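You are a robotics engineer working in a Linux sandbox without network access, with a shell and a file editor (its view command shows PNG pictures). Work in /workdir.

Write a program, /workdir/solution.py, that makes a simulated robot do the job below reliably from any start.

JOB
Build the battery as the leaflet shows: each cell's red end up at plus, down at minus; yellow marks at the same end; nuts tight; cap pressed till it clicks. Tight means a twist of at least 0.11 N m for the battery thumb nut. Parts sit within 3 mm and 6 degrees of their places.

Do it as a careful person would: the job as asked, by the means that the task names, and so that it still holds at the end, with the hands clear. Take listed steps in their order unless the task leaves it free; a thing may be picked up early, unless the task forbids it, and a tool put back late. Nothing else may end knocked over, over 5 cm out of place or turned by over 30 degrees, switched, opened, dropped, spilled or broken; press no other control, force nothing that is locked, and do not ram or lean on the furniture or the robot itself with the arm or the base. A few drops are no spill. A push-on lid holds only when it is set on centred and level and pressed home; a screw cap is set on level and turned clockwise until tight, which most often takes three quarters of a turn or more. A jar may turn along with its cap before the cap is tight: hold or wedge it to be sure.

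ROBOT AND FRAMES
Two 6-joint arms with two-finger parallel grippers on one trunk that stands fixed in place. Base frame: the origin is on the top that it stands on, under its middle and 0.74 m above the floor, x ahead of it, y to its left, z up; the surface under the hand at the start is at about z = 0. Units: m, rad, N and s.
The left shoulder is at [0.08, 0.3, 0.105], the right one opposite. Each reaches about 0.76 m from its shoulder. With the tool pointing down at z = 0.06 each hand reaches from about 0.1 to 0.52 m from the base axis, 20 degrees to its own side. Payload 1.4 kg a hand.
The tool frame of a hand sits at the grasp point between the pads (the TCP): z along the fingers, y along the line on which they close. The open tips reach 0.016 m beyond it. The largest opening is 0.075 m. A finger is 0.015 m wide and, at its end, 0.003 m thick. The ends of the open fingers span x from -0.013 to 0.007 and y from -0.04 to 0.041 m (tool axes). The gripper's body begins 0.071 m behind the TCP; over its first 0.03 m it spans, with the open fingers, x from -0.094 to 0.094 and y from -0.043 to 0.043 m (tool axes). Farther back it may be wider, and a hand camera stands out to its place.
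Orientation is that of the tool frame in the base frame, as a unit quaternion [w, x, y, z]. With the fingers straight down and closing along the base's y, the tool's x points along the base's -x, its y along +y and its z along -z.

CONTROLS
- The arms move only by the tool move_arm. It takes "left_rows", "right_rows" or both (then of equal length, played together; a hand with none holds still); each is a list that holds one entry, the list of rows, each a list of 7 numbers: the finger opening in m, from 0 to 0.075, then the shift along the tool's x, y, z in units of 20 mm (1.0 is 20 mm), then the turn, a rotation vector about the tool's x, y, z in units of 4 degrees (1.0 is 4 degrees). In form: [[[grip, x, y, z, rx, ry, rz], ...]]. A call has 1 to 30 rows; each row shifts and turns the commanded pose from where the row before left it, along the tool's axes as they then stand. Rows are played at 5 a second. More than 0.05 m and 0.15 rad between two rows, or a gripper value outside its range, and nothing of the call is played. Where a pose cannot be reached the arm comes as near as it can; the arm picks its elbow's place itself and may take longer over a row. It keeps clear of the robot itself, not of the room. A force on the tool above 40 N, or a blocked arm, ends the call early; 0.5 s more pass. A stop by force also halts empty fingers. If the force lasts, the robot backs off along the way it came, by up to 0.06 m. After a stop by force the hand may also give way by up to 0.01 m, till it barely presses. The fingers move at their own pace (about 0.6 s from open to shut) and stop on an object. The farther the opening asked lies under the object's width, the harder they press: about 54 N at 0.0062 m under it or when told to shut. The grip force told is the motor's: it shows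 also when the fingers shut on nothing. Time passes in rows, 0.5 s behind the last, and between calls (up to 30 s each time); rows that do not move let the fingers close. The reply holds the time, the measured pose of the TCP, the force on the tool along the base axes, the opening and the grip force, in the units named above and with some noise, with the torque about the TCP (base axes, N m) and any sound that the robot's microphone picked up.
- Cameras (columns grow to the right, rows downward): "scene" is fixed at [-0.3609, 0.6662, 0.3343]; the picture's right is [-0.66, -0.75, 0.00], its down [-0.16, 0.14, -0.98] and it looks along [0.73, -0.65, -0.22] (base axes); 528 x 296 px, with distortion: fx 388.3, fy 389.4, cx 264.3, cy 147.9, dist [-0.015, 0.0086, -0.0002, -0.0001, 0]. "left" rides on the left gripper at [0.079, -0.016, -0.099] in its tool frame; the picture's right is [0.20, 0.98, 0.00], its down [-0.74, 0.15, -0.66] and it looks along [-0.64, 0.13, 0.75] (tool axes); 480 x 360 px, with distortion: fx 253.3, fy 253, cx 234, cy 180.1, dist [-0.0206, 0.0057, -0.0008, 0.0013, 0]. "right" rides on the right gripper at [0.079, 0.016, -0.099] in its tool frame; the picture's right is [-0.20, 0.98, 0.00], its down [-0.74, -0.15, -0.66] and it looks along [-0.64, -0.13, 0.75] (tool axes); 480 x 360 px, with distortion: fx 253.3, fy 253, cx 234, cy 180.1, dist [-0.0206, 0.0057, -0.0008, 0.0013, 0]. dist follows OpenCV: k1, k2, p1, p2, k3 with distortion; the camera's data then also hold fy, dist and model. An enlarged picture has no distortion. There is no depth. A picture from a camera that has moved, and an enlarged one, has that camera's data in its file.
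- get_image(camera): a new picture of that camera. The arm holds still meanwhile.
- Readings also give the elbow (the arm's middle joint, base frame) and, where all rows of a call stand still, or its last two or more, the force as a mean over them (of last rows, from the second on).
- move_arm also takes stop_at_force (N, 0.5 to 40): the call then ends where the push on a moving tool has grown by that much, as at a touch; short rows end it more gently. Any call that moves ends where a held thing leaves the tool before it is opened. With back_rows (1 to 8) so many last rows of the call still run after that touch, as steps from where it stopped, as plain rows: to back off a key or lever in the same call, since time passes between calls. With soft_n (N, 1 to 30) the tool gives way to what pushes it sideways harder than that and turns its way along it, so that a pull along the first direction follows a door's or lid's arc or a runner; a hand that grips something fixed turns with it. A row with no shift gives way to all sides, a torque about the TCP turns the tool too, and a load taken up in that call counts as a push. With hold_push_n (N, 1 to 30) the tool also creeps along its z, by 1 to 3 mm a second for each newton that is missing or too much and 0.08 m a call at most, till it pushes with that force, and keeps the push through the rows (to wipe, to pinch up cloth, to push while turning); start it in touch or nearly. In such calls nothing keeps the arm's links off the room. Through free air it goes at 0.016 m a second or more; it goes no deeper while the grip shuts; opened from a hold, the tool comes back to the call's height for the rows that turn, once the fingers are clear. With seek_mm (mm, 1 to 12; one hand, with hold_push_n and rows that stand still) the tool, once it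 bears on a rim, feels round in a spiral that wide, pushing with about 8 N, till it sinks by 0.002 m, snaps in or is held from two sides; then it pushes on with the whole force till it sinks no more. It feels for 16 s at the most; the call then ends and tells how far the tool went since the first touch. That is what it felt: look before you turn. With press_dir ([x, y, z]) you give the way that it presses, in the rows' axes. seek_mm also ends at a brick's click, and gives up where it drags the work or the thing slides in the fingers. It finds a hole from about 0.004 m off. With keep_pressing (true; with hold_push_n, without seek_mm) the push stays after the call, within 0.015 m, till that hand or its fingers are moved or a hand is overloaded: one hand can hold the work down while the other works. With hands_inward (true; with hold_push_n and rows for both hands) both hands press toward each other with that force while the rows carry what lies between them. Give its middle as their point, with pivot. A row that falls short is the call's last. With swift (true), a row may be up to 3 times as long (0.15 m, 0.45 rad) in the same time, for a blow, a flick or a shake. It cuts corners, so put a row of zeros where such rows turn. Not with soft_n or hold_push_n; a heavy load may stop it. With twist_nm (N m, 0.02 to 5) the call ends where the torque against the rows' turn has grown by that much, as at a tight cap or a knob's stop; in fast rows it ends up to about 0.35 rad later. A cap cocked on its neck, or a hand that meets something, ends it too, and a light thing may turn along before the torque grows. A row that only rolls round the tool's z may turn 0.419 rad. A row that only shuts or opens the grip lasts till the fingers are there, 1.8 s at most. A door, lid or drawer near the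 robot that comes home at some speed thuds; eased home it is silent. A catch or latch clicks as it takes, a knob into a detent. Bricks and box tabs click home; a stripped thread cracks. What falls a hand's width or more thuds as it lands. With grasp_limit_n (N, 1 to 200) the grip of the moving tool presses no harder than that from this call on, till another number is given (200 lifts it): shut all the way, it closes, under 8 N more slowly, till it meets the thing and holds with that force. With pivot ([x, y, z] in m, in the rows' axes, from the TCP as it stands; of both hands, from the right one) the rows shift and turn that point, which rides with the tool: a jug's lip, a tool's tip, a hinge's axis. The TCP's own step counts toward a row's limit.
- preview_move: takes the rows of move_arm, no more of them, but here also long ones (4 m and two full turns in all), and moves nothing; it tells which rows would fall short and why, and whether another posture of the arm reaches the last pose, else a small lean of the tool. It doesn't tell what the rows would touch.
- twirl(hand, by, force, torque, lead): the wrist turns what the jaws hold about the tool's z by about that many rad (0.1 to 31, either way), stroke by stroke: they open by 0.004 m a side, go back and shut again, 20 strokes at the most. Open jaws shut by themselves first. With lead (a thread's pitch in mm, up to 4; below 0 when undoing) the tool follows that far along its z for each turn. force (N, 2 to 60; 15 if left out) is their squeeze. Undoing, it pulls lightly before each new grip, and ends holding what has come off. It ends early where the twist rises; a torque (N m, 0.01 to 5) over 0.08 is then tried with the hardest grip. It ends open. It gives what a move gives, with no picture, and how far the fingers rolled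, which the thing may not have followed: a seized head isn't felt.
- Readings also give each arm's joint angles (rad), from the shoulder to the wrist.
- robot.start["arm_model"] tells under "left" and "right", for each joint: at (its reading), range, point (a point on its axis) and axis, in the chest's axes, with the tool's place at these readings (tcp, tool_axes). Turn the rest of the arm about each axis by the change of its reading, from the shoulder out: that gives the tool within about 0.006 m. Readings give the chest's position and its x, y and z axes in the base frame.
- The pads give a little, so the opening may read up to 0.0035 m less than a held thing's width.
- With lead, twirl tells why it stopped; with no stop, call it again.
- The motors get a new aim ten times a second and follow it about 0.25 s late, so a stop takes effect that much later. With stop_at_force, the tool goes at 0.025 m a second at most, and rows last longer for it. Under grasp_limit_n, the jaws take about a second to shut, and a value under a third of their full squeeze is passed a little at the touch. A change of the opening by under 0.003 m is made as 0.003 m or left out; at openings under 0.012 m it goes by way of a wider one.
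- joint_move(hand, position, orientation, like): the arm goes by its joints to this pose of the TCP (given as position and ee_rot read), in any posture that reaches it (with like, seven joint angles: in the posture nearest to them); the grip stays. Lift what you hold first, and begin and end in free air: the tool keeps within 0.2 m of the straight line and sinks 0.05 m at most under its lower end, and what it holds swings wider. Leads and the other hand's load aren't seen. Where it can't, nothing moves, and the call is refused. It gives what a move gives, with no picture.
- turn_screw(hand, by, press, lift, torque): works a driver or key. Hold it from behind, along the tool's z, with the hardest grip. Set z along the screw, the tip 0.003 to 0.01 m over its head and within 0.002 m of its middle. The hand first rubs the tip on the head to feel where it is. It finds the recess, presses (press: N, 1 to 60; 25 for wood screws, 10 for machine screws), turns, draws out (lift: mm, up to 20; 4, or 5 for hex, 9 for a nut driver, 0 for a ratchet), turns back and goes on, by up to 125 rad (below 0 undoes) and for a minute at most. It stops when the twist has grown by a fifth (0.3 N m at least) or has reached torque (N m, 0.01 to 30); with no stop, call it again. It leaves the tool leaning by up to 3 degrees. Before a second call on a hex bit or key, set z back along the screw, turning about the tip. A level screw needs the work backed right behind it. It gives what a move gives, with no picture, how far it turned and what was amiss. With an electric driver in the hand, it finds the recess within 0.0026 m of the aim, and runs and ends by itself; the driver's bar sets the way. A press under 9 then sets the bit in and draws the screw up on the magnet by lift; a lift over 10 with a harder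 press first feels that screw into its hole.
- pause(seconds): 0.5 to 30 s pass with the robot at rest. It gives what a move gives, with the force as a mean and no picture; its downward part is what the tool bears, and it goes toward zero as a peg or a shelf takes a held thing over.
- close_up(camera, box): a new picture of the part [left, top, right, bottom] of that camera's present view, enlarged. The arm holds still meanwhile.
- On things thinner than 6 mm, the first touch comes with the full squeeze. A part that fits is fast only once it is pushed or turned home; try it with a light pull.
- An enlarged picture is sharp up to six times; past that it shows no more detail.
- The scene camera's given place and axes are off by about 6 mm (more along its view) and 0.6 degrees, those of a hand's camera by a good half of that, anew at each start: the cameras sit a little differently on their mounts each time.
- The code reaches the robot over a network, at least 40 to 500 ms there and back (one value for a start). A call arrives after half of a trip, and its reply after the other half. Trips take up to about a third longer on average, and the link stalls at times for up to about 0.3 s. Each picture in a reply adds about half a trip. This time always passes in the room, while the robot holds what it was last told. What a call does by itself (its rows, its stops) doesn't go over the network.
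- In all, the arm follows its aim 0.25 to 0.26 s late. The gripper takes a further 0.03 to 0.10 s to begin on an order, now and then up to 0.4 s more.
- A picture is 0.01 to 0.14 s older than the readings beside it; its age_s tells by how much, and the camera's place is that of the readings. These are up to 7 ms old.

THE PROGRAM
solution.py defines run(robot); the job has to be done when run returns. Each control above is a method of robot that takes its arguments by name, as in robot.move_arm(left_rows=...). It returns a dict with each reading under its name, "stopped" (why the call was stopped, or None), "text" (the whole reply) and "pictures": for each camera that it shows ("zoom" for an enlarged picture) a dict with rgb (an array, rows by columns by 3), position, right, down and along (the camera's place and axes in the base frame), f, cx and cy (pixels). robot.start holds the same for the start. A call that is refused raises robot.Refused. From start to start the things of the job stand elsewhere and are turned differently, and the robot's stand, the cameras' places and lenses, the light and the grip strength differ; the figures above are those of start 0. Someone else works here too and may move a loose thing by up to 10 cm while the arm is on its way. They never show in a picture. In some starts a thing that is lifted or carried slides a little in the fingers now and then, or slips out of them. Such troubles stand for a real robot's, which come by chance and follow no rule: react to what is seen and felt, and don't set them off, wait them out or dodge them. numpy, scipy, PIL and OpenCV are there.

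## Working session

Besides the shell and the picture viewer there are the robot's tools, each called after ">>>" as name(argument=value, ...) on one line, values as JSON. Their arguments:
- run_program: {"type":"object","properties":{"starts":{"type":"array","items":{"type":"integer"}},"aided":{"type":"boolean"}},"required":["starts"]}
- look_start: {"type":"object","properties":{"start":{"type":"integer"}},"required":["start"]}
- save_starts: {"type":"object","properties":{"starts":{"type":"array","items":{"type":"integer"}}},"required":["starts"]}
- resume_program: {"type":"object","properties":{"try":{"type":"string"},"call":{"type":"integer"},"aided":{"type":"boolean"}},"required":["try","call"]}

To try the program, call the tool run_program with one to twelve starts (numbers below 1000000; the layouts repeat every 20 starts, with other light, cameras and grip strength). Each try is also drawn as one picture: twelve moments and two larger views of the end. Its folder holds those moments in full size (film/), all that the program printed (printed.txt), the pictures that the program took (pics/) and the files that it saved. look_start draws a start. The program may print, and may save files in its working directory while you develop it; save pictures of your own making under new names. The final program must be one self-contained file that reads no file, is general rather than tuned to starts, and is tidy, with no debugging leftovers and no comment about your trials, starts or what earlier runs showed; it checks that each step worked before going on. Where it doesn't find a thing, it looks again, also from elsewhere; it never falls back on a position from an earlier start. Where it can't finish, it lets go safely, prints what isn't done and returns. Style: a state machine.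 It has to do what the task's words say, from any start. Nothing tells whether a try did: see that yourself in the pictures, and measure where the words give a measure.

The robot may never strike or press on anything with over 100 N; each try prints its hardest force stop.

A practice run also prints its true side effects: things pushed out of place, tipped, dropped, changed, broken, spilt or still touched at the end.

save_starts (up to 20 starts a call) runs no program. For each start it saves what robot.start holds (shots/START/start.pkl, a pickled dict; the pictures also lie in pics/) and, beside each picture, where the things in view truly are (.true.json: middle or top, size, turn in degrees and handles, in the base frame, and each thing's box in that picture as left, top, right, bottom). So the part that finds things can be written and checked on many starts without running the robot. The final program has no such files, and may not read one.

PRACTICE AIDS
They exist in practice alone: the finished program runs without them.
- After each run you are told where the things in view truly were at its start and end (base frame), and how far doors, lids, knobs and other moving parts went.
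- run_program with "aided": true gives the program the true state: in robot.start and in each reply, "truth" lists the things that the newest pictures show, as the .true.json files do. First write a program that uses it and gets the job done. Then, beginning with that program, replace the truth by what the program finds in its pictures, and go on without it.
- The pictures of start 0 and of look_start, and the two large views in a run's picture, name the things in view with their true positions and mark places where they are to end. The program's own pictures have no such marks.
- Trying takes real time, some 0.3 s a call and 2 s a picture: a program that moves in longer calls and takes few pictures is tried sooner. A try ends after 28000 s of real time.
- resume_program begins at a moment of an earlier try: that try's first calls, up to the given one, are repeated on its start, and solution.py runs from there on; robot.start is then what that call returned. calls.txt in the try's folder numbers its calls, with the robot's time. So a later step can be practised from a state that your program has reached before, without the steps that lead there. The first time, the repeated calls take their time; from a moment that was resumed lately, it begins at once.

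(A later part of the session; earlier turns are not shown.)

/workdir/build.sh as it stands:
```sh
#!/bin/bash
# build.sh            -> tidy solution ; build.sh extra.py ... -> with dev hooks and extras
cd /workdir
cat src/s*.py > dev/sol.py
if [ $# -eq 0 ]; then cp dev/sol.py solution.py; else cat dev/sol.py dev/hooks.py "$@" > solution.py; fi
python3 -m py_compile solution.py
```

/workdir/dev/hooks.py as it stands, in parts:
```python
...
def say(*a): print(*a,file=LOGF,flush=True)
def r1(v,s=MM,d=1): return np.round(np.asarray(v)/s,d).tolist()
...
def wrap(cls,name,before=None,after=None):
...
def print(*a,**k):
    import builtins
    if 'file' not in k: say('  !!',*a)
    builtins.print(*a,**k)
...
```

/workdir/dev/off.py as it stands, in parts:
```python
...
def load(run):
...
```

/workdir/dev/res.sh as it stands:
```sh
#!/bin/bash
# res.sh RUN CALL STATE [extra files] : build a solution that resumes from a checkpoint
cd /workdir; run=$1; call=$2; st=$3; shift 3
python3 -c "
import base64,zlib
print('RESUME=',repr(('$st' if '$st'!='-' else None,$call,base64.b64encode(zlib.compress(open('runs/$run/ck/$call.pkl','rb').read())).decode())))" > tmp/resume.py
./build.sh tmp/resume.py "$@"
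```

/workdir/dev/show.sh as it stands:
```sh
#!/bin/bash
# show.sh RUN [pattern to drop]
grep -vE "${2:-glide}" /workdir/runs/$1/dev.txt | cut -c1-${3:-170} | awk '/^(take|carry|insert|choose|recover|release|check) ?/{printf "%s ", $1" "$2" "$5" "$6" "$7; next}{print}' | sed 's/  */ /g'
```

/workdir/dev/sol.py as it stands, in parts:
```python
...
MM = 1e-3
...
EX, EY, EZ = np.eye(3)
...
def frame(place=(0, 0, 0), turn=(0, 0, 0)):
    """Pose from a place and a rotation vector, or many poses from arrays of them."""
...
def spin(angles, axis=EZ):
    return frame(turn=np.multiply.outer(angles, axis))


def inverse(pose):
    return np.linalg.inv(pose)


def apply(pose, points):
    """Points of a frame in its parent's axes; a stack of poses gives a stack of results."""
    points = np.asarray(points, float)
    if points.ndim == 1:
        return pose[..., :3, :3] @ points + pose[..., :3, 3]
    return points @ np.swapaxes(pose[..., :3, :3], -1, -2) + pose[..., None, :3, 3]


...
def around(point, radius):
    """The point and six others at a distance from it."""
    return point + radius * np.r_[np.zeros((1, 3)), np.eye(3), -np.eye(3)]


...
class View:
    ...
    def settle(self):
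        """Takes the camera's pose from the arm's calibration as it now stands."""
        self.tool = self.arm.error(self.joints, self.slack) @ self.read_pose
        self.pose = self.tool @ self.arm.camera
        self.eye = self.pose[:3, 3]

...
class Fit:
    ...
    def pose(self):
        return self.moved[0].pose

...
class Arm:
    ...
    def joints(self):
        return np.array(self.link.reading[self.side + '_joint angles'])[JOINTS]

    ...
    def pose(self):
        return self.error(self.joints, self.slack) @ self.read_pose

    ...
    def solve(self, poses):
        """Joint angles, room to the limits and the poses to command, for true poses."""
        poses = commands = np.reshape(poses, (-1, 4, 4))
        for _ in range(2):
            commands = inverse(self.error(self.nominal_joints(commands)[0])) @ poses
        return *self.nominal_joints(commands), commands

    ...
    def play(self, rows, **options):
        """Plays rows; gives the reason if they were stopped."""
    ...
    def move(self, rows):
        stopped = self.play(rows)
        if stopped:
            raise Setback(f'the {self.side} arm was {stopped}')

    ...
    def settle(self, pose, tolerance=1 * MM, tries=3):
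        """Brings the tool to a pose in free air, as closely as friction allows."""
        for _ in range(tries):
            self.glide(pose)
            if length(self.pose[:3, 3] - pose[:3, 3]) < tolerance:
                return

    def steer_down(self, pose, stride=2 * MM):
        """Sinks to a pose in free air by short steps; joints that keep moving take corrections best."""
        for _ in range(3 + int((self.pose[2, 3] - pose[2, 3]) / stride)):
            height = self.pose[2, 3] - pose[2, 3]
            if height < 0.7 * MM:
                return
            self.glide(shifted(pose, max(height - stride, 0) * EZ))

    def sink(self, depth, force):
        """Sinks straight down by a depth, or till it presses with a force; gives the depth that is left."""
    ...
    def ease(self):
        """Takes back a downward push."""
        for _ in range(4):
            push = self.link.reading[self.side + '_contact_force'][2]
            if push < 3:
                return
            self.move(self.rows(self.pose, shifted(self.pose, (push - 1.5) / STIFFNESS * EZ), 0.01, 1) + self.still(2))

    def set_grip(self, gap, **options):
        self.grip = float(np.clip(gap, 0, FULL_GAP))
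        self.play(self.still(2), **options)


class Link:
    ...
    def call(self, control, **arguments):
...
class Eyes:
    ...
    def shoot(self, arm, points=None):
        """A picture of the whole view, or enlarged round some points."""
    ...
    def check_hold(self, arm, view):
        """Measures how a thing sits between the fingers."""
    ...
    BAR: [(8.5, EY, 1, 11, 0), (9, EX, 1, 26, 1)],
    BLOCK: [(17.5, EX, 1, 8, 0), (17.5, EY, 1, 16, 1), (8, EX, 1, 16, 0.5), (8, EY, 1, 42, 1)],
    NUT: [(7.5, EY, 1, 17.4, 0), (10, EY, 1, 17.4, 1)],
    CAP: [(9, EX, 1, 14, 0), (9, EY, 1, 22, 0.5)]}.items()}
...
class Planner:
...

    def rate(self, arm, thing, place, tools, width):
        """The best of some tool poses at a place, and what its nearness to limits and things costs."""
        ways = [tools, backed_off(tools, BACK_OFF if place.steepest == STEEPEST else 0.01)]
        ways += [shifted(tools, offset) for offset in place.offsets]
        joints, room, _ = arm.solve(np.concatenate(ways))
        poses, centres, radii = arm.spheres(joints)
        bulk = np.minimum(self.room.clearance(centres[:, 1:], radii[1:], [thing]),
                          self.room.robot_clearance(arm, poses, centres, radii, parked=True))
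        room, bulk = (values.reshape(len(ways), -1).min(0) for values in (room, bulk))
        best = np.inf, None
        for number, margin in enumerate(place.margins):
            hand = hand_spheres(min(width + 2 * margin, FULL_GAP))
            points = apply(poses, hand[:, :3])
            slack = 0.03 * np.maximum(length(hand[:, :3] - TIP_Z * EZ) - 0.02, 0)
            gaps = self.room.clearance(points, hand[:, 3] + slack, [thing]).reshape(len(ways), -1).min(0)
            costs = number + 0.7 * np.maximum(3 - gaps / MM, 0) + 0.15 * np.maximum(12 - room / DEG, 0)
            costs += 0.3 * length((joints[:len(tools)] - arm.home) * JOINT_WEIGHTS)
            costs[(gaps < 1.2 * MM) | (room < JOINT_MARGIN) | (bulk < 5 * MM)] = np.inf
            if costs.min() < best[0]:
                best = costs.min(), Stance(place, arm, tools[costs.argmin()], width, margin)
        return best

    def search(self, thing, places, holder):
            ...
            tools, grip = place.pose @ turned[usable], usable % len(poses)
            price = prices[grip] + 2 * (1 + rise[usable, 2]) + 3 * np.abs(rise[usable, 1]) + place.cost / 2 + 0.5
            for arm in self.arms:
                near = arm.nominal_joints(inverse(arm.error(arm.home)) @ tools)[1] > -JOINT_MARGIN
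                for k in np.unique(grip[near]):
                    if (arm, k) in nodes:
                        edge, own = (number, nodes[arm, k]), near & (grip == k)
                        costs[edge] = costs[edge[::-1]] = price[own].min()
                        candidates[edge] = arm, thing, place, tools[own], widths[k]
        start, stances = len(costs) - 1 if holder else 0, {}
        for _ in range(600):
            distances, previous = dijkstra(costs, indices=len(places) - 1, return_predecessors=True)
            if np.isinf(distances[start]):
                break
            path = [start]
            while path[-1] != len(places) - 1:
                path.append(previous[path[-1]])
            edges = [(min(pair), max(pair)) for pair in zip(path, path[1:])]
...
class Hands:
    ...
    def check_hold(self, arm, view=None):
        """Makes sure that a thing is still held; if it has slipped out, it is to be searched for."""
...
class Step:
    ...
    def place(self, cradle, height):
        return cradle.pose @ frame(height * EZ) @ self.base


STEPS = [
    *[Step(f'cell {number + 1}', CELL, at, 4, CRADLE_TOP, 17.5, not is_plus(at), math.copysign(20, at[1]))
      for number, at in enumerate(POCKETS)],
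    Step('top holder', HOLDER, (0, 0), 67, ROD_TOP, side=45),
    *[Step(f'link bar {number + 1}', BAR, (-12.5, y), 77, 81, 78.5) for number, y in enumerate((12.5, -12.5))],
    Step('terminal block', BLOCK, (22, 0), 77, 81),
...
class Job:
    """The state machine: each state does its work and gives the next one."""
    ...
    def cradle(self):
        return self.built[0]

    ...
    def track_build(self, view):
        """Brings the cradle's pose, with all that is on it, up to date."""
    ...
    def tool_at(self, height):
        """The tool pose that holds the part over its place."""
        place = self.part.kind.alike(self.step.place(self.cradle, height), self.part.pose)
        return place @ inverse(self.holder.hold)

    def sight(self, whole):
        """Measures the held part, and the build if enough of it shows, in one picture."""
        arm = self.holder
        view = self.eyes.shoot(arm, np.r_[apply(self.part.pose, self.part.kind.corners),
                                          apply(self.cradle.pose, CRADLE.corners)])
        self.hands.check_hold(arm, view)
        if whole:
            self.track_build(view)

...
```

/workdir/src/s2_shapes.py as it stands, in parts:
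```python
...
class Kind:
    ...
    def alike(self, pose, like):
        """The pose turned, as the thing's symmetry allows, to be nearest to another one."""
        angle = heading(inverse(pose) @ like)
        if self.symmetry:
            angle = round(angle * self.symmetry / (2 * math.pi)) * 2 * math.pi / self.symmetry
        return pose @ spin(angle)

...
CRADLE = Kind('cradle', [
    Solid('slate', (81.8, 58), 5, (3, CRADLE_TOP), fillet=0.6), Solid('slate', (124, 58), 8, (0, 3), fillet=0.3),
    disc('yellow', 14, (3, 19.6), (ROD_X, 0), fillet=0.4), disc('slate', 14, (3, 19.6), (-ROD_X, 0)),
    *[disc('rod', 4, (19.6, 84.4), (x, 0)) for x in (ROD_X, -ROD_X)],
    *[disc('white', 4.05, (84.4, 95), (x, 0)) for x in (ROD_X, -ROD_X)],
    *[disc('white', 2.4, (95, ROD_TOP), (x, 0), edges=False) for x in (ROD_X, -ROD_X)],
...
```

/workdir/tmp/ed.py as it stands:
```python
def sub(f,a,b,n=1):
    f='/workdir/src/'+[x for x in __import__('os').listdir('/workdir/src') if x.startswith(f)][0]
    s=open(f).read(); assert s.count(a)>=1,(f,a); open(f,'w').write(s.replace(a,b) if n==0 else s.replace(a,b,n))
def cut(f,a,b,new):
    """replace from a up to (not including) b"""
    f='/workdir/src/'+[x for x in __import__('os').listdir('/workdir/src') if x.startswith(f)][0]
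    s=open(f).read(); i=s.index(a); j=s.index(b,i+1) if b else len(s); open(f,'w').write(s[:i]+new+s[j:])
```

View /workdir/runs/016_start5/film.png

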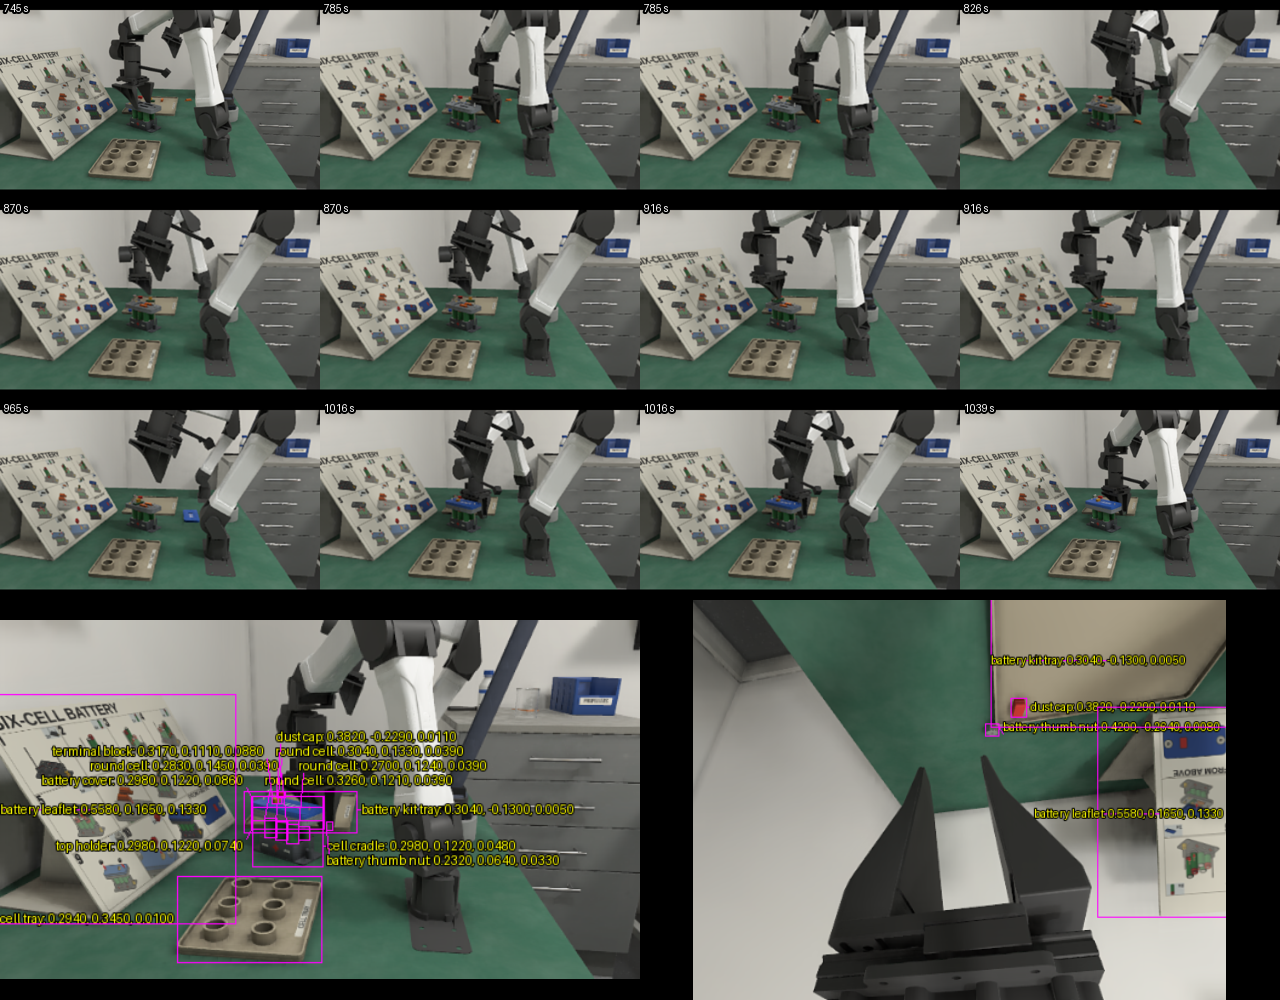

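```bash
cd /workdir && python3 - <<'E'
import sys; sys.path.insert(0,'tmp')
from ed import *
sub('s6','def rate(self, arm, thing, place, tools, width):','def rate(self, arm, thing, place, tools, width, least):')
sub('s6','costs[(gaps < 1.2 * MM)','costs[(gaps < least)')
sub('s6','tools[own], widths[k]\n','tools[own], widths[k], (1.2 if k < len(grips.poses) else -1.5) * MM\n')
sub('s6','NUT: [(7.5, EY, 1, 17.4, 0), (10, EY, 1, 17.4, 1)]','NUT: [(9, EY, 1, 17.4, 0)]')
sub('s6','BLOCK: [(17.5, EX, 1, 8, 0), (17.5, EY, 1, 16, 1)','BLOCK: [(19, EX, 1, 8, 0), (19, EY, 1, 16, 1)')
E
cat > dev/x3.py <<'E'
def _fix(j,*a):
    for t,s in zip(j.built[1:],STEPS): t.pose=s.place(j.cradle,s.seat)
wrap(Job,'run',before=_fix)
def tru(j):
    r=j.link.call('get_image',camera=j.arms[0].side)
    say('    truth',[(t['name'][-6:],r1(t['centre']),t['yaw'],t.get('tilt'),{k:v for k,v in t.items() if k not in('name','centre','yaw','tilt','size','box','handles','top')}) for t in r['truth'] if t['name'][-3:] in('nut','dle') and t['centre'][2]>.03], 'tool',r1(j.arms[0].pose[:3,3]))
def insert(self):
    arm, step = self.holder, self.step
    self.sight(True)
    arm.settle(self.tool_at(step.entry + 9 * MM), 1.5 * MM)
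    arm.steer_down(self.tool_at(step.entry + 4 * MM))
    self.sight(True)
    arm.steer_down(self.tool_at(step.entry + 0.5 * MM), 1.2 * MM)
    miss = arm.pose[:3, 3] - self.tool_at(step.entry)[:3, 3]
    tru(self)
    left = arm.sink(arm.pose[2, 3] - self.tool_at(step.release)[2, 3] + (step.release == step.seat) * 4 * MM, 4)
    print(step.name, 'miss', (miss / MM).round(1), 'left', round(left / MM, 1), 'height', round((arm.pose[2, 3] - self.tool_at(0)[2, 3]) / MM, 1))
    tru(self)
    return self.tighten
def tighten(self):
    arm=self.holder; arm.held=None
    for i in range(4):
        r=self.link.call('twirl',hand=arm.side,by=6.28,force=15,torque=0.15,lead=0.7)
        say(r['text'][:700] if i==0 else r['text'][:200]); tru(self)
        self.eyes.shoot(arm,around(arm.pose[:3,3],.03))
Job.insert=insert; Job.tighten=tighten
E
dev/res.sh 016_start5 711 carry dev/x3.py
```

```text
(no output)
```

>>> resume_program(try="016_start5", call=711, aided=true)

```text
start 5: the program ran to its end; ended at 1043 s after 2 calls; force stops 0; side effects: pack nut is still touched; picture: runs/017_start5/film.png
truly, at the start (base frame, m): cell cradle middle [0.295, 0.123, 0.048], turned -22.0 degrees; round cell middle [0.238, 0.408, 0.039], turned 106.0 degrees; round cell middle [0.348, 0.384, 0.039], turned 123.0 degrees; round cell middle [0.242, 0.343, 0.039], turned 129.0 degrees; round cell middle [0.332, 0.345, 0.039], turned -90.0 degrees; round cell middle [0.248, 0.298, 0.039], turned -112.0 degrees; round cell middle [0.332, 0.288, 0.039], turned -90.0 degrees; link bar middle [0.142, -0.229, 0.005], turned 21.0 degrees; link bar middle [0.268, -0.198, 0.009], turned -90.0 degrees; top holder middle [0.272, -0.08, 0.011], turned -90.0 degrees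; terminal block middle [0.322, -0.178, 0.015], turned -90.0 degrees; battery cover middle [0.362, -0.08, 0.009], turned -90.0 degrees; battery thumb nut middle [0.38, -0.178, 0.01], turned -90.0 degrees; battery thumb nut middle [0.419, -0.265, 0.008], turned 15.0 degrees; dust cap middle [0.382, -0.229, 0.011], turned 81.0 degrees; cell tray middle [0.294, 0.345, 0.01], turned -90.0 degrees
truly, at the end (base frame, m): cell cradle middle [0.298, 0.122, 0.048], turned -30.0 degrees; round cell middle [0.313, 0.099, 0.039], turned 14.0 degrees; round cell middle [0.326, 0.121, 0.039], turned 146.0 degrees; round cell middle [0.27, 0.124, 0.039], turned 164.0 degrees; round cell middle [0.283, 0.145, 0.039], turned 95.0 degrees; round cell middle [0.292, 0.111, 0.039], turned 4.0 degrees; round cell middle [0.304, 0.133, 0.039], turned -86.0 degrees; link bar middle [0.28, 0.118, 0.082], turned -30.0 degrees; link bar middle [0.293, 0.139, 0.082], turned -30.0 degrees; top holder middle [0.298, 0.122, 0.074], turned -30.0 degrees; terminal block middle [0.317, 0.111, 0.088], turned 150.0 degrees; battery cover middle [0.298, 0.122, 0.086], turned -30.0 degrees; battery thumb nut middle [0.342, 0.094, 0.113], turned 44.0 degrees; battery thumb nut middle [0.42, -0.264, 0.008], turned 16.0 degrees; dust cap middle [0.382, -0.229, 0.011], turned 81.0 degrees; battery leaflet middle [0.558, 0.165, 0.133], turned -96.0 degrees
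the thumb nut is not held as it should be.
```

```bash
cd /workdir && dev/show.sh 017_start5 glide 900 | head -60
```

```text
carry #711 plan thumb nut l0(34,10)
insert #712 #713 refit thumb nut 0.0 s0.32 n47 [-5.1, 0.3, -1.1] [-0.0, -86.7, -0.4] wide
 !! the thumb nut is not held as it should be.
end #713 r33
```

```bash
cd /workdir && cat dev/vw.py; python3 dev/vw.py 016_start5 688 690 711 && cp tmp/a.png tmp/b.png && python3 dev/vw.py 017_start5 713 && python3 -c "
import cv2,numpy as np
a=cv2.imread('tmp/a.png');b=cv2.imread('tmp/b.png');print(a.shape,b.shape)
w=max(a.shape[1],b.shape[1]);p=lambda x:np.pad(x,((0,0),(0,w-x.shape[1]),(0,0)))
cv2.imwrite('tmp/a.png',np.vstack([p(b),p(a)]))"
```

```text
"""vw.py RUN call... : pictures with the fitted edges"""
import sys; sys.path.insert(0,'/workdir/dev')
from off import *
import re
run=sys.argv[1]; path='/workdir/runs/'+run
log=pickle.load(open(path+'/log.pkl','rb')); n0=int(re.search(r'#(\d+)',open(path+'/dev.txt').read()).group(1)); V=pickle.load(open(path+'/views.pkl','rb'))
ims=[]
for c in map(int,sys.argv[2:]):
    n,k,r=log[c-n0]; p=r['pictures']['zoom']; im=np.ascontiguousarray(p['rgb'][...,::-1])
    vs=[v for v in V if v[0]==c]
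    if vs:
        v=View.__new__(View); v.tool,v.pose=vs[-1][2:4]; v.eye=v.pose[:3,3]; v.hand=hand_hulls(vs[-1][4]); v.focal,v.centre=p['f'],np.array([p['cx'],p['cy']]); v.size=np.array([480,360])
        for w in vs:
            ts=[Thing(KINDS[a],b) for a,b,m in w[5] if m]; os_=[Thing(KINDS[a],b) for a,b,m in w[5] if not m]
            for u in v.project(v.edges(ts,os_)[0])[0]: cv2.circle(im,tuple(np.round(u).astype(int)),0 if len(ts)>1 else 1,(0,255,255) if w[1]=='cradle' else (255,0,255),-1)
    cv2.putText(im,str(c),(3,14),0,.5,(255,255,255),1); ims.append(im)
tile(ims,min(3,len(ims)) if len(ims)!=4 else 2)
(358, 480, 3) (358, 1440, 3)
```

View /workdir/tmp/a.png

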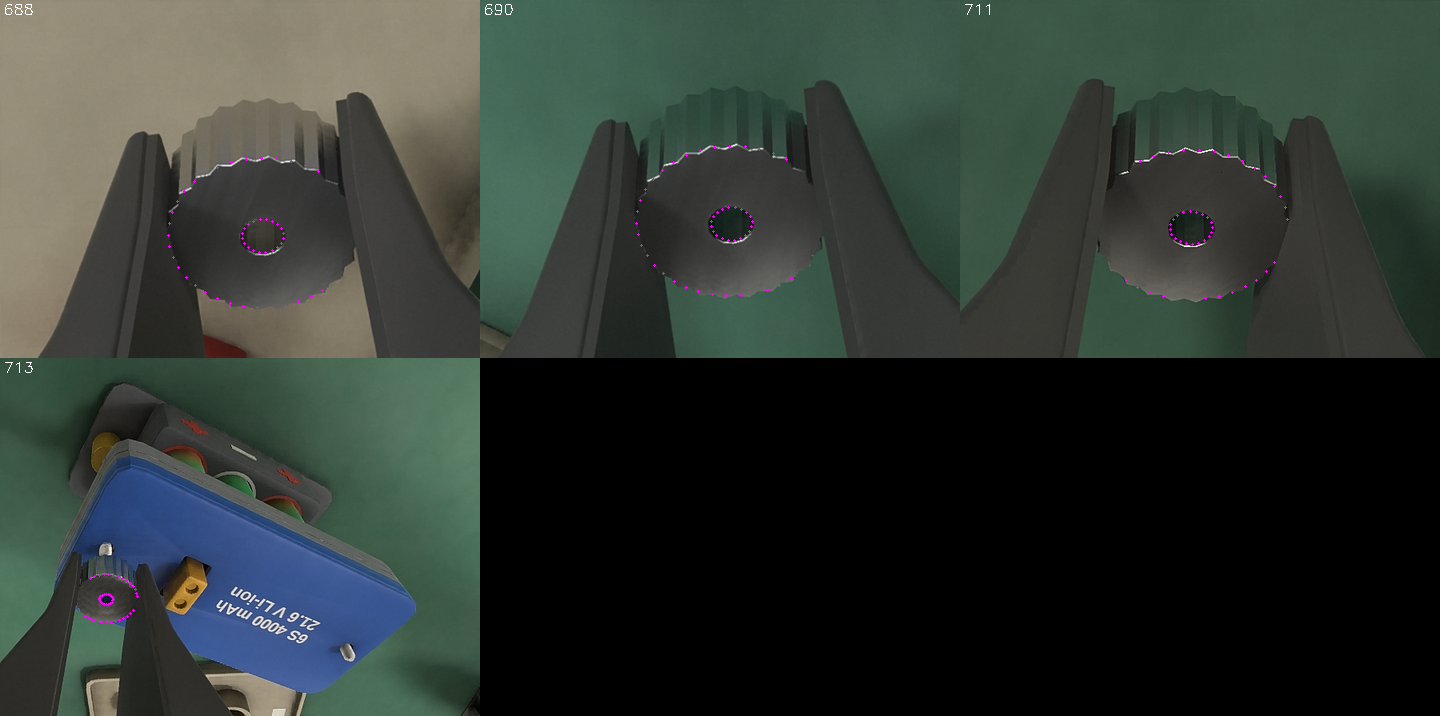

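```bash
cd /workdir && python3 - <<'E'
import sys; sys.path.insert(0,'tmp')
from ed import *
cut('s8',"        view = self.eyes.shoot(arm, np.r_[apply(self.part.pose","    def insert",'''        self.hands.check_hold(arm)
        if whole:
            self.track_build(self.eyes.shoot(arm, apply(self.cradle.pose, CRADLE.corners)))

''')
E
sed -i 's/refit %s %s s%.2f n%d.%(REC\[0\].n,things\[0\].kind.name,r,f.support,f.count)/refit %s %.2f n%d'"'"'%(REC[0].n,things[0].kind.name.split()[-1],r,f.count)/' dev/hooks.py; grep -n "refit %s" dev/hooks.py | cut -c1-150
dev/res.sh 016_start5 711 carry dev/x3.py
```

```text
61:    f=FITS[-1]; say('   #%d refit %s %.2f n%d'%(REC[0].n,things[0].kind.name.split()[-1],r,f.count),r1(f.step[:3]),r1(f.step[3:6],DEG),'wide' if le
```

>>> resume_program(try="016_start5", call=711, aided=true)

```text
start 5: the program ran to its end; ended at 1266 s after 27 calls; force stops 0; side effects: pack cover is still touched; picture: runs/018_start5/film.png
truly, at the start (base frame, m): cell cradle middle [0.295, 0.123, 0.048], turned -22.0 degrees; round cell middle [0.238, 0.408, 0.039], turned 106.0 degrees; round cell middle [0.348, 0.384, 0.039], turned 123.0 degrees; round cell middle [0.242, 0.343, 0.039], turned 129.0 degrees; round cell middle [0.332, 0.345, 0.039], turned -90.0 degrees; round cell middle [0.248, 0.298, 0.039], turned -112.0 degrees; round cell middle [0.332, 0.288, 0.039], turned -90.0 degrees; link bar middle [0.142, -0.229, 0.005], turned 21.0 degrees; link bar middle [0.268, -0.198, 0.009], turned -90.0 degrees; top holder middle [0.272, -0.08, 0.011], turned -90.0 degrees; terminal block middle [0.322, -0.178, 0.015], turned -90.0 degrees; battery cover middle [0.362, -0.08, 0.009], turned -90.0 degrees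; battery thumb nut middle [0.38, -0.178, 0.01], turned -90.0 degrees; battery thumb nut middle [0.419, -0.265, 0.008], turned 15.0 degrees; dust cap middle [0.382, -0.229, 0.011], turned 81.0 degrees; cell tray middle [0.294, 0.345, 0.01], turned -90.0 degrees
truly, at the end (base frame, m): cell cradle middle [0.303, 0.124, 0.048], turned -43.0 degrees; round cell middle [0.33, 0.116, 0.039], turned 133.0 degrees; round cell middle [0.276, 0.133, 0.039], turned 150.0 degrees; round cell middle [0.293, 0.15, 0.039], turned 81.0 degrees; round cell middle [0.312, 0.133, 0.039], turned -100.0 degrees; top holder middle [0.303, 0.125, 0.074], turned -43.0 degrees; terminal block middle [0.318, 0.11, 0.088], turned 137.0 degrees; battery cover middle [0.303, 0.125, 0.086], turned -43.0 degrees; battery thumb nut middle [0.341, 0.089, 0.1], turned 134.0 degrees; battery thumb nut middle [0.42, -0.264, 0.008], turned 16.0 degrees; dust cap middle [0.382, -0.229, 0.011], turned 81.0 degrees; battery leaflet middle [0.558, 0.165, 0.133], turned -96.0 degrees; battery kit tray middle [0.304, -0.13, 0.005], turned -90.0 degrees; cell tray middle [0.294, 0.345, 0.01], turned -90.0 degrees
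thumb nut 1 miss [-0.3  0.5  1.2] left 8.2 height 95.2
```

```bash
cd /workdir && dev/show.sh 018_start5 glide 900 | head -60
```

```text
carry #711 plan thumb nut l0(34,10)
insert #712 #713 refit nut 0.49 n48 [0.2, 0.0, -0.3] [0.6, 0.4, -0.0] wide
 #714 refit cradle 0.95 n401 [0.2, -0.1, -0.7] [0.5, -0.3, 0.3] 
 #719 refit nut 0.45 n46 [0.3, -0.1, -0.3] [0.4, 0.4, 0.0] wide
 #720 refit cradle 0.92 n410 [-1.2, -0.6, -0.8] [0.6, -0.2, -0.1] 
 truth [('cradle', [298.0, 122.0, 48.0], -30.0, 0, {'foot_top_z': [0.0, 0.096]}), ('mb nut', [342.0, 95.0, 103.0], 44.0, 1, {'foot_top_z': [0.097, 0.109]})] tool [337.2, 99.3, 113.1]
 !! thumb nut 1 miss [-0.3 0.5 1.2] left 8.2 height 95.2
 truth [('cradle', [298.0, 122.0, 48.0], -30.0, 0, {'foot_top_z': [0.0, 0.097]}), ('mb nut', [343.0, 96.0, 101.0], 44.0, 0, {'foot_top_z': [0.095, 0.107]})] tool [338.0, 99.5, 111.1]
tighten #726 t1051 r8 
 #727 twirl {'hand': 'left', 'by': 6.28, 'force': 15, 'torque': 0.15, 'lead': 0.7} {'fingers rolled': 3.7, 'strokes': 4}
t: 1117.1
left_position: [0.3468, 0.084, 0.1085]
left_ee_rot: [0.014, 0.987, 0.16, 0.023]
left_contact_force: [-0.7, 0.9, 1.1]
left_mean force: [-0.24, 1.08, 0.74]
left_torque: [-0.03, -0.02, 0.05]
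left_finger_gap: 0.075
left_grip_force: 0.1
left_joint angles: [0.763, 0.199, 0.0, 1.679, 1.213, 1.59, -2.058]
left_elbow: [0.1121, 0.2499, 0.3639]
right_position: [0.2122, -0.3001, 0.2201]
right_ee_rot: [0.172, -0.002, 0.985, 0.002]
right_contact_force: [0.4, 0.9, 0.3]
right_mean force: [0.15, 0.08, 0.2]
right_torque: [-0.01, 0.0, 0.01]
right_finger_gap: 0.0291
right_grip_force: 0.1
right_joint angles: [-0.005, -0.503, 0.0, 1.796, 1.503, 1.566, -0.009]
right_elbow: [-0.047, -0.2991, 0.336]
chest 
 truth [('cradle', [301.0, 124.0, 48.0], -34.0, 0, {'foot_top_z': [0.0, 0.096]}), ('mb nut', [344.0, 95.0, 100.0], -172.0, 0, {'foot_top_z': [0.094, 0.106]})] tool [344.5, 95.3, 107.3]
 #730 twirl {'hand': 'left', 'by': 6.28, 'force': 15, 'torque': 0.15, 'lead': 0.7} {'fingers rolled': 0.052, 'strokes': 3}
t: 1189.0
left_position: [0.3474, 0.0872, 0.1073]
left_ee_rot: [0.003, 0.986, 0.164, 0.022]
left_contact_force: [0.9, -1.0, 2.7]
left_mean force: [1.13, -0.33, 2.02]
left_torque: [0.11, 0.07, 0.02]
le
 truth [('cradle', [303.0, 125.0, 48.0], -37.0, 0, {'foot_top_z': [0.0, 0.096]}), ('mb nut', [345.0, 94.0, 100.0], 155.0, 0, {'foot_top_z': [0.094, 0.106]})] tool [345.2, 98.0, 106.6]
 #733 twirl {'hand': 'left', 'by': 6.28, 'force': 15, 'torque': 0.15, 'lead': 0.7} {'stopped': 'the jaws are shut, and hold nothing'}
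t: 1198.5
left_position: [0.3481, 0.0871, 0.1079]
left_ee_rot: [0.0, 0.986, 0.161, 0.028]
left_contact_force: [-1.2, 1.1, 0.9]
left_mean force: [-0.21, 1.03, 1.23]
left_torque: [-0.02, -0.07, 0.08]
le
 truth [('cradle', [303.0, 125.0, 48.0], -38.0, 0, {'foot_top_z': [0.0, 0.096]}), ('mb nut', [344.0, 93.0, 100.0], 153.0, 0, {'foot_top_z': [0.094, 0.106]})] tool [345.9, 98.3, 107.1]
 #736 twirl {'hand': 'left', 'by': 6.28, 'force': 15, 'torque': 0.15, 'lead': 0.7} {'fingers rolled': 0.052, 'strokes': 3}
t: 1265.5
left_position: [0.3471, 0.0848, 0.1068]
left_ee_rot: [-0.003, 0.987, 0.16, 0.019]
left_contact_force: [0.4, -0.6, 0.8]
left_mean force: [0.79, -0.49, 0.94]
left_torque: [0.04, -0.04, -0.02]

 truth [('cradle', [303.0, 124.0, 48.0], -43.0, 0, {'foot_top_z': [0.0, 0.096]}), ('mb nut', [341.0, 89.0, 100.0], 134.0, 0, {'foot_top_z': [0.094, 0.106]})] tool [345.2, 95.8, 106.2]
end #738 r124
```

```bash
cd /workdir && python3 - <<'E'
import pickle,numpy as np,cv2
log=pickle.load(open('runs/018_start5/log.pkl','rb'))
ims=[]
for n,k,r in log:
    if n=='twirl':
        print([l for l in r['text'].split('\n') if not l.startswith(('right','chest','left_p','left_e','left_c','left_m','left_t','left_g'))], [k for k in r])
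    if n=='close_up': ims.append(r['pictures']['zoom']['rgb'][:358,:,::-1])
ims=ims[-6:]
cv2.imwrite('tmp/a.png',np.vstack([np.hstack(ims[:3]),np.hstack(ims[3:])]))
E
```

```text
['t: 1117.1', 'left_finger_gap: 0.075', 'left_joint angles: [0.763, 0.199, 0.0, 1.679, 1.213, 1.59, -2.058]', 'fingers rolled: 3.7', 'strokes: 4'] ['stopped', 'text', 't', 'left_position', 'left_ee_rot', 'left_contact_force', 'left_mean force', 'left_torque', 'left_finger_gap', 'left_grip_force', 'left_joint angles', 'left_elbow', 'right_position', 'right_ee_rot', 'right_contact_force', 'right_mean force', 'right_torque', 'right_finger_gap', 'right_grip_force', 'right_joint angles', 'right_elbow', 'chest position', 'chest axes', 'fingers rolled', 'strokes', 'truth', 'pictures']
['t: 1189.0', 'left_finger_gap: 0.0748', 'left_joint angles: [0.761, 0.211, 0.0, 1.67, 1.229, 1.6, -2.051]', 'fingers rolled: 0.052', 'strokes: 3'] ['stopped', 'text', 't', 'left_position', 'left_ee_rot', 'left_contact_force', 'left_mean force', 'left_torque', 'left_finger_gap', 'left_grip_force', 'left_joint angles', 'left_elbow', 'right_position', 'right_ee_rot', 'right_contact_force', 'right_mean force', 'right_torque', 'right_finger_gap', 'right_grip_force', 'right_joint angles', 'right_elbow', 'chest position', 'chest axes', 'fingers rolled', 'strokes', 'truth', 'pictures']
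['t: 1198.5', 'left_finger_gap: 0.0189', 'left_joint angles: [0.766, 0.211, 0.0, 1.672, 1.225, 1.616, -2.053]', 'fingers rolled: 0.0', 'strokes: 0', 'stopped: the jaws are shut, and hold nothing'] ['stopped', 'text', 't', 'left_position', 'left_ee_rot', 'left_contact_force', 'left_mean force', 'left_torque', 'left_finger_gap', 'left_grip_force', 'left_joint angles', 'left_elbow', 'right_position', 'right_ee_rot', 'right_contact_force', 'right_mean force', 'right_torque', 'right_finger_gap', 'right_grip_force', 'right_joint angles', 'right_elbow', 'chest position', 'chest axes', 'fingers rolled', 'strokes', 'truth', 'pictures']
['t: 1265.5', 'left_finger_gap: 0.075', 'left_joint angles: [0.768, 0.229, 0.0, 1.649, 1.246, 1.604, -2.053]', 'fingers rolled: 0.052', 'strokes: 3'] ['stopped', 'text', 't', 'left_position', 'left_ee_rot', 'left_contact_force', 'left_mean force', 'left_torque', 'left_finger_gap', 'left_grip_force', 'left_joint angles', 'left_elbow', 'right_position', 'right_ee_rot', 'right_contact_force', 'right_mean force', 'right_torque', 'right_finger_gap', 'right_grip_force', 'right_joint angles', 'right_elbow', 'chest position', 'chest axes', 'fingers rolled', 'strokes', 'truth', 'pictures']
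```

View /workdir/tmp/a.png

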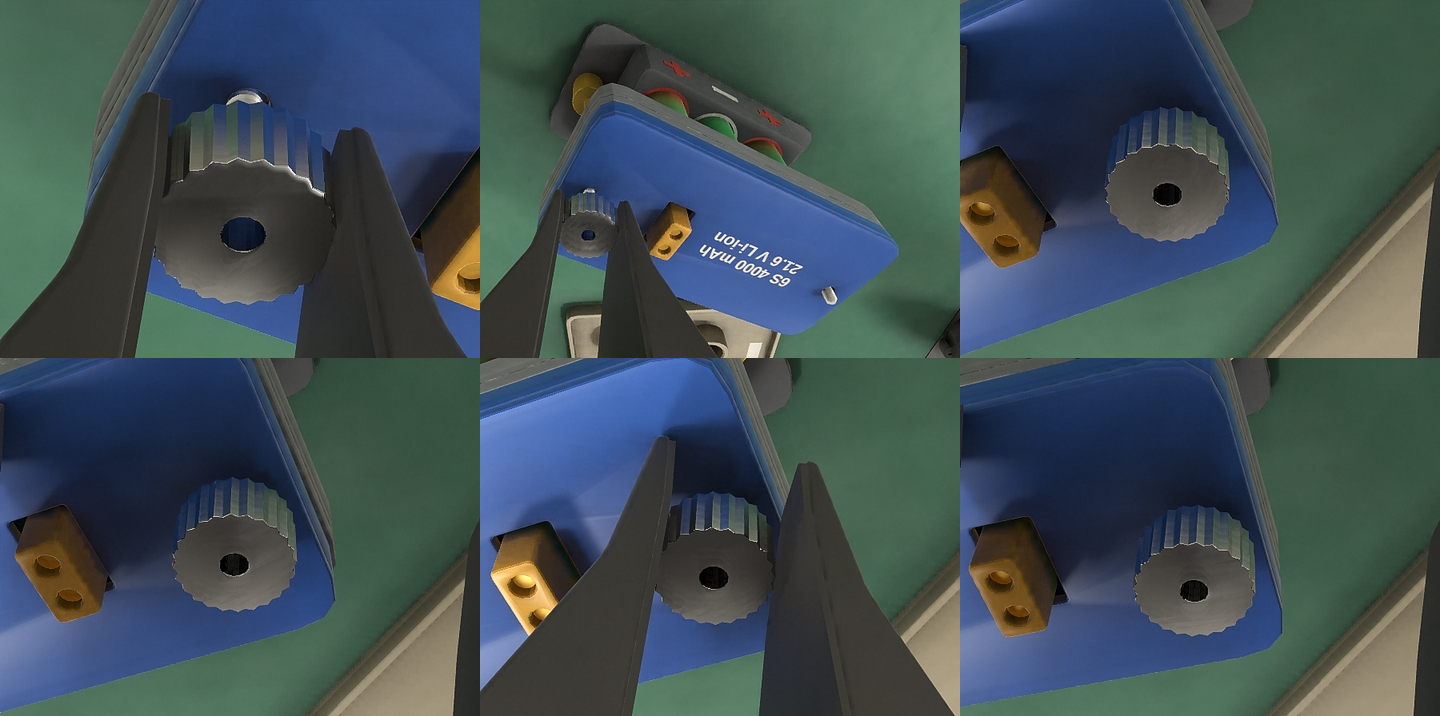

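```bash
cd /workdir && cat > dev/x4.py <<'E'
def tru(j,arm):
    r=j.link.call('get_image',camera=arm.side)
    say('    truth',[(r1(t['centre'],d=0),t['yaw'],t.get('tilt')) for t in r['truth'] if t['name'][-3:] in('nut','dle') and t['centre'][2]>.03], 'tool',r1(arm.pose[:3,3]))
def arc(arm,pivot,angle,rise=0):
    n=int(abs(angle)/.14)+1; sh=np.linspace(0,1,n+1)
    poses=frame(pivot+np.outer(sh,EZ)*rise)@spin(-angle*sh)@frame(-pivot)@arm.pose
    cs=arm.solve(poses)[2]
    return [r for a,b in zip(cs,cs[1:]) for r in arm.rows(a,b,.04,.149)]
def tighten(self):
    arm=self.holder; step=self.step; nut=self.part; hold=arm.hold; arm.held=None
    arm.ease()
    for i in range(7):
        ang=arm.joints[5]+1.6
        rows=arc(arm,apply(arm.pose,hold[:3,3]),ang); out=[]
        for k in range(0,len(rows),6):
            st=arm.play(rows[k:k+6]); R=self.link.reading
            out.append((round(arm.joints[5],2),R[arm.side+'_torque'][2],R[arm.side+'_contact_force'],r1(apply(arm.pose,hold[:3,3])-step.place(self.cradle,.093)[:3,3])))
            if abs(R[arm.side+'_torque'][2])>.25: break
        say('  stroke',i,str(out).replace('np.float64','').replace(', ',',')); tru(self,arm)
        if abs(R[arm.side+'_torque'][2])>.25: break
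        arm.set_grip(.029)
        arm.move(arc(arm,apply(arm.pose,hold[:3,3]),arm.joints[5]-1.6))
        self.track_build(self.eyes.shoot(arm, apply(self.cradle.pose, CRADLE.corners)))
        arm.settle(nut.kind.alike(step.place(self.cradle,.0935),arm.pose@hold)@inverse(hold),.0008)
        arm.set_grip(0,grasp_limit_n=20)
Job.tighten=tighten
E
dev/res.sh 018_start5 726 - dev/x4.py
```

```text
(no output)
```

>>> resume_program(try="018_start5", call=726, aided=true)

```text
start 5: the program ran to its end; ended at 1172 s after 85 calls; force stops 0; side effects: pack nut is still touched; picture: runs/019_start5/film.png
truly, at the start (base frame, m): cell cradle middle [0.295, 0.123, 0.048], turned -22.0 degrees; round cell middle [0.238, 0.408, 0.039], turned 106.0 degrees; round cell middle [0.348, 0.384, 0.039], turned 123.0 degrees; round cell middle [0.242, 0.343, 0.039], turned 129.0 degrees; round cell middle [0.332, 0.345, 0.039], turned -90.0 degrees; round cell middle [0.248, 0.298, 0.039], turned -112.0 degrees; round cell middle [0.332, 0.288, 0.039], turned -90.0 degrees; link bar middle [0.142, -0.229, 0.005], turned 21.0 degrees; link bar middle [0.268, -0.198, 0.009], turned -90.0 degrees; top holder middle [0.272, -0.08, 0.011], turned -90.0 degrees; terminal block middle [0.322, -0.178, 0.015], turned -90.0 degrees; battery cover middle [0.362, -0.08, 0.009], turned -90.0 degrees; battery thumb nut middle [0.38, -0.178, 0.01], turned -90.0 degrees; battery thumb nut middle [0.419, -0.265, 0.008], turned 15.0 degrees; dust cap middle [0.382, -0.229, 0.011], turned 81.0 degrees; cell tray middle [0.294, 0.345, 0.01], turned -90.0 degrees
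truly, at the end (base frame, m): cell cradle middle [0.298, 0.122, 0.048], turned -30.0 degrees; round cell middle [0.313, 0.098, 0.039], turned 14.0 degrees; round cell middle [0.326, 0.12, 0.039], turned 145.0 degrees; round cell middle [0.27, 0.124, 0.039], turned 164.0 degrees; round cell middle [0.283, 0.145, 0.039], turned 95.0 degrees; round cell middle [0.292, 0.111, 0.039], turned 4.0 degrees; round cell middle [0.304, 0.132, 0.039], turned -87.0 degrees; top holder middle [0.299, 0.121, 0.074], turned -30.0 degrees; terminal block middle [0.317, 0.11, 0.088], turned 150.0 degrees; battery cover middle [0.299, 0.122, 0.086], turned -30.0 degrees; battery thumb nut middle [0.343, 0.095, 0.098], turned -74.0 degrees; battery thumb nut middle [0.42, -0.264, 0.008], turned 16.0 degrees; dust cap middle [0.382, -0.229, 0.011], turned 81.0 degrees; battery leaflet middle [0.558, 0.165, 0.133], turned -96.0 degrees; battery kit tray middle [0.304, -0.13, 0.005], turned -90.0 degrees; cell tray middle [0.294, 0.345, 0.01], turned -90.0 degrees
```

```bash
cd /workdir && dev/show.sh 019_start5 'glide|grasp_l' 500 | head -60
```

```text
tighten #726 t1051 r5 
 stroke 0 [((1.0),0.07,[-3.2,1.7,-2.3],[0.9,-1.4,1.9]),((0.26),0.01,[-5.2,4.0,-2.0],[0.3,-1.4,1.2]),((-0.48),0.12,[4.7,-4.2,3.2],[0.1,-1.1,1.6]),((-1.23),0.09,[-0.4,-1.2,0.9],[-0.4,-0.6,1.3]),((-1.36),0.09,[2.7,-2.9,2.5],[-0.5,-0.7,1.6])]
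 truth [([298.0, 121.0, 48.0], -31.0, 0), ([343.0, 95.0, 100.0], -151.0, 0)] tool [338.7, 100.4, 110.5]
 #736 refit cradle 0.89 n394 [0.2, -0.1, -0.6] [0.3, -0.1, -0.5] 
 stroke 1 [((0.61),0.03,[-7.3,4.0,0.2],[0.6,-1.1,0.1]),((-0.12),0.07,[1.2,-1.5,2.2],[0.7,-1.2,-0.1]),((-0.85),0.06,[0.4,-0.6,0.4],[-0.3,-1.4,-0.1]),((-1.36),0.08,[4.6,-4.9,4.0],[-0.2,-0.8,0.2])]
 truth [([298.0, 122.0, 48.0], -31.0, 0), ([343.0, 95.0, 100.0], 41.0, 0)] tool [339.2, 100.7, 109.3]
 #748 refit cradle 0.87 n399 [1.0, -0.7, -0.7] [0.3, -0.0, 0.2] wide
 stroke 2 [((0.61),0.1,[-5.8,3.9,0.2],[0.5,-0.6,1.2]),((-0.12),0.07,[0.6,-0.7,1.6],[0.2,-1.2,0.9]),((-0.85),0.03,[2.1,-3.2,1.3],[-0.7,-0.9,1.1]),((-1.36),0.07,[1.4,-2.0,2.3],[-1.5,-1.0,1.2])]
 truth [([298.0, 122.0, 48.0], -31.0, 0), ([343.0, 95.0, 99.0], -119.0, 0)] tool [339.2, 100.2, 110.2]
 #760 refit cradle 0.88 n394 [-0.2, -0.1, -1.0] [0.3, -0.0, 0.0] wide
 stroke 3 [((0.61),0.06,[-6.0,3.6,-0.3],[-2.2,-0.9,-1.5]),((-0.11),0.08,[4.3,-3.8,1.7],[-1.5,-0.2,-1.3]),((-0.84),0.02,[-3.4,4.2,0.0],[-1.6,0.3,-1.8]),((-1.35),0.06,[-1.2,1.4,-0.1],[-0.3,1.0,-1.3])]
 truth [([298.0, 122.0, 48.0], -31.0, 0), ([343.0, 95.0, 99.0], 69.0, 0)] tool [340.0, 102.0, 107.4]
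 #772 refit cradle 0.87 n387 [0.2, -0.4, -0.9] [0.4, 0.1, 0.2] wide
 stroke 4 [((0.6),0.05,[-1.4,0.2,-0.1],[0.5,-0.7,1.7]),((-0.12),0.07,[0.1,-1.1,-0.6],[0.4,-2.1,2.0]),((-0.85),0.08,[-0.4,-0.3,0.5],[-0.9,-1.4,1.9]),((-1.36),0.05,[-3.4,1.6,-0.3],[-2.2,-1.2,1.7])]
 truth [([298.0, 122.0, 48.0], -31.0, 0), ([343.0, 95.0, 99.0], -100.0, 0)] tool [338.7, 100.2, 110.2]
 #784 refit cradle 0.86 n392 [-0.2, -0.5, -0.9] [0.4, 0.1, -0.1] wide
 stroke 5 [((0.61),0.07,[4.6,-2.6,2.7],[-0.9,-0.6,1.0]),((-0.11),0.04,[3.1,-3.6,2.3],[-0.8,0.1,0.6]),((-0.84),0.08,[2.6,-2.1,1.2],[-1.2,0.1,0.5]),((-1.36),0.07,[2.2,-2.8,1.3],[-0.9,0.2,0.7])]
 truth [([298.0, 122.0, 48.0], -30.0, 0), ([343.0, 95.0, 98.0], 95.0, 0)] tool [339.6, 101.1, 109.4]
 #795 refit cradle 0.86 n391 [0.6, -0.2, -1.0] [0.3, 0.1, 0.2] wide
 stroke 6 [((0.62),0.03,[-7.0,3.6,0.1],[-1.0,-0.7,-0.7]),((-0.11),0.08,[-0.9,0.0,-0.4],[-1.0,-0.8,-0.8]),((-0.84),0.07,[5.8,-6.1,1.8],[-0.6,0.6,-0.6]),((-1.35),0.13,[-1.0,0.6,-0.3],[-1.3,-0.1,-0.6])]
 truth [([299.0, 122.0, 48.0], -30.0, 0), ([343.0, 95.0, 98.0], -73.0, 0)] tool [339.8, 101.2, 108.0]
 #807 refit cradle 0.85 n398 [-0.1, -0.1, -0.9] [0.3, 0.1, 0.1] wide
end #811 r74
```

```bash
cd /workdir && cp runs/019_start5/ck/726.pkl runs/019_start5/ck/811.pkl && python3 - <<'E'
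s=open('dev/x4.py').read()
s=s.replace("range(0,len(rows),6)","range(0,len(rows),2)").replace("rows[k:k+6]","rows[k:k+2]")
s=s.replace("out.append((round(arm.joints[5],2),R[arm.side+'_torque'][2],R[arm.side+'_contact_force'],r1(apply(arm.pose,hold[:3,3])-step.place(self.cradle,.093)[:3,3])))","out.append((round(float(arm.joints[5]),2),R[arm.side+'_torque'][2],R.get('sound') or st or ''))")
s=s.replace("    arm.ease()\n","").replace("range(7)","range(4)").replace(".0935",".0925").replace(">.25",">.35")
open('dev/x4.py','w').write(s)
E
dev/res.sh 019_start5 811 - dev/x4.py
```

```text
(no output)
```

>>> resume_program(try="019_start5", call=811, aided=true)

```text
start 5: the program ran to its end; ended at 1256 s after 75 calls; force stops 0; side effects: pack nut is still touched; picture: runs/020_start5/film.png
truly, at the start (base frame, m): cell cradle middle [0.295, 0.123, 0.048], turned -22.0 degrees; round cell middle [0.238, 0.408, 0.039], turned 106.0 degrees; round cell middle [0.348, 0.384, 0.039], turned 123.0 degrees; round cell middle [0.242, 0.343, 0.039], turned 129.0 degrees; round cell middle [0.332, 0.345, 0.039], turned -90.0 degrees; round cell middle [0.248, 0.298, 0.039], turned -112.0 degrees; round cell middle [0.332, 0.288, 0.039], turned -90.0 degrees; link bar middle [0.142, -0.229, 0.005], turned 21.0 degrees; link bar middle [0.268, -0.198, 0.009], turned -90.0 degrees; top holder middle [0.272, -0.08, 0.011], turned -90.0 degrees; terminal block middle [0.322, -0.178, 0.015], turned -90.0 degrees; battery cover middle [0.362, -0.08, 0.009], turned -90.0 degrees; battery thumb nut middle [0.38, -0.178, 0.01], turned -90.0 degrees; battery thumb nut middle [0.419, -0.265, 0.008], turned 15.0 degrees; dust cap middle [0.382, -0.229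, 0.011], turned 81.0 degrees; cell tray middle [0.294, 0.345, 0.01], turned -90.0 degrees
truly, at the end (base frame, m): cell cradle middle [0.299, 0.122, 0.048], turned -30.0 degrees; round cell middle [0.314, 0.098, 0.039], turned 14.0 degrees; round cell middle [0.327, 0.12, 0.039], turned 145.0 degrees; round cell middle [0.271, 0.124, 0.039], turned 164.0 degrees; round cell middle [0.284, 0.145, 0.039], turned 95.0 degrees; round cell middle [0.293, 0.111, 0.039], turned 4.0 degrees; round cell middle [0.305, 0.132, 0.039], turned -87.0 degrees; top holder middle [0.298, 0.122, 0.074], turned -30.0 degrees; terminal block middle [0.318, 0.11, 0.088], turned 150.0 degrees; battery cover middle [0.299, 0.122, 0.086], turned -30.0 degrees; battery thumb nut middle [0.344, 0.095, 0.097], turned -30.0 degrees; battery thumb nut middle [0.42, -0.264, 0.008], turned 16.0 degrees; dust cap middle [0.382, -0.229, 0.011], turned 81.0 degrees; battery leaflet middle [0.558, 0.165, 0.133], turned -96.0 degrees; battery kit tray middle [0.304, -0.13, 0.005], turned -90.0 degrees; cell tray middle [0.294, 0.345, 0.01], turned -90.0 degrees
```

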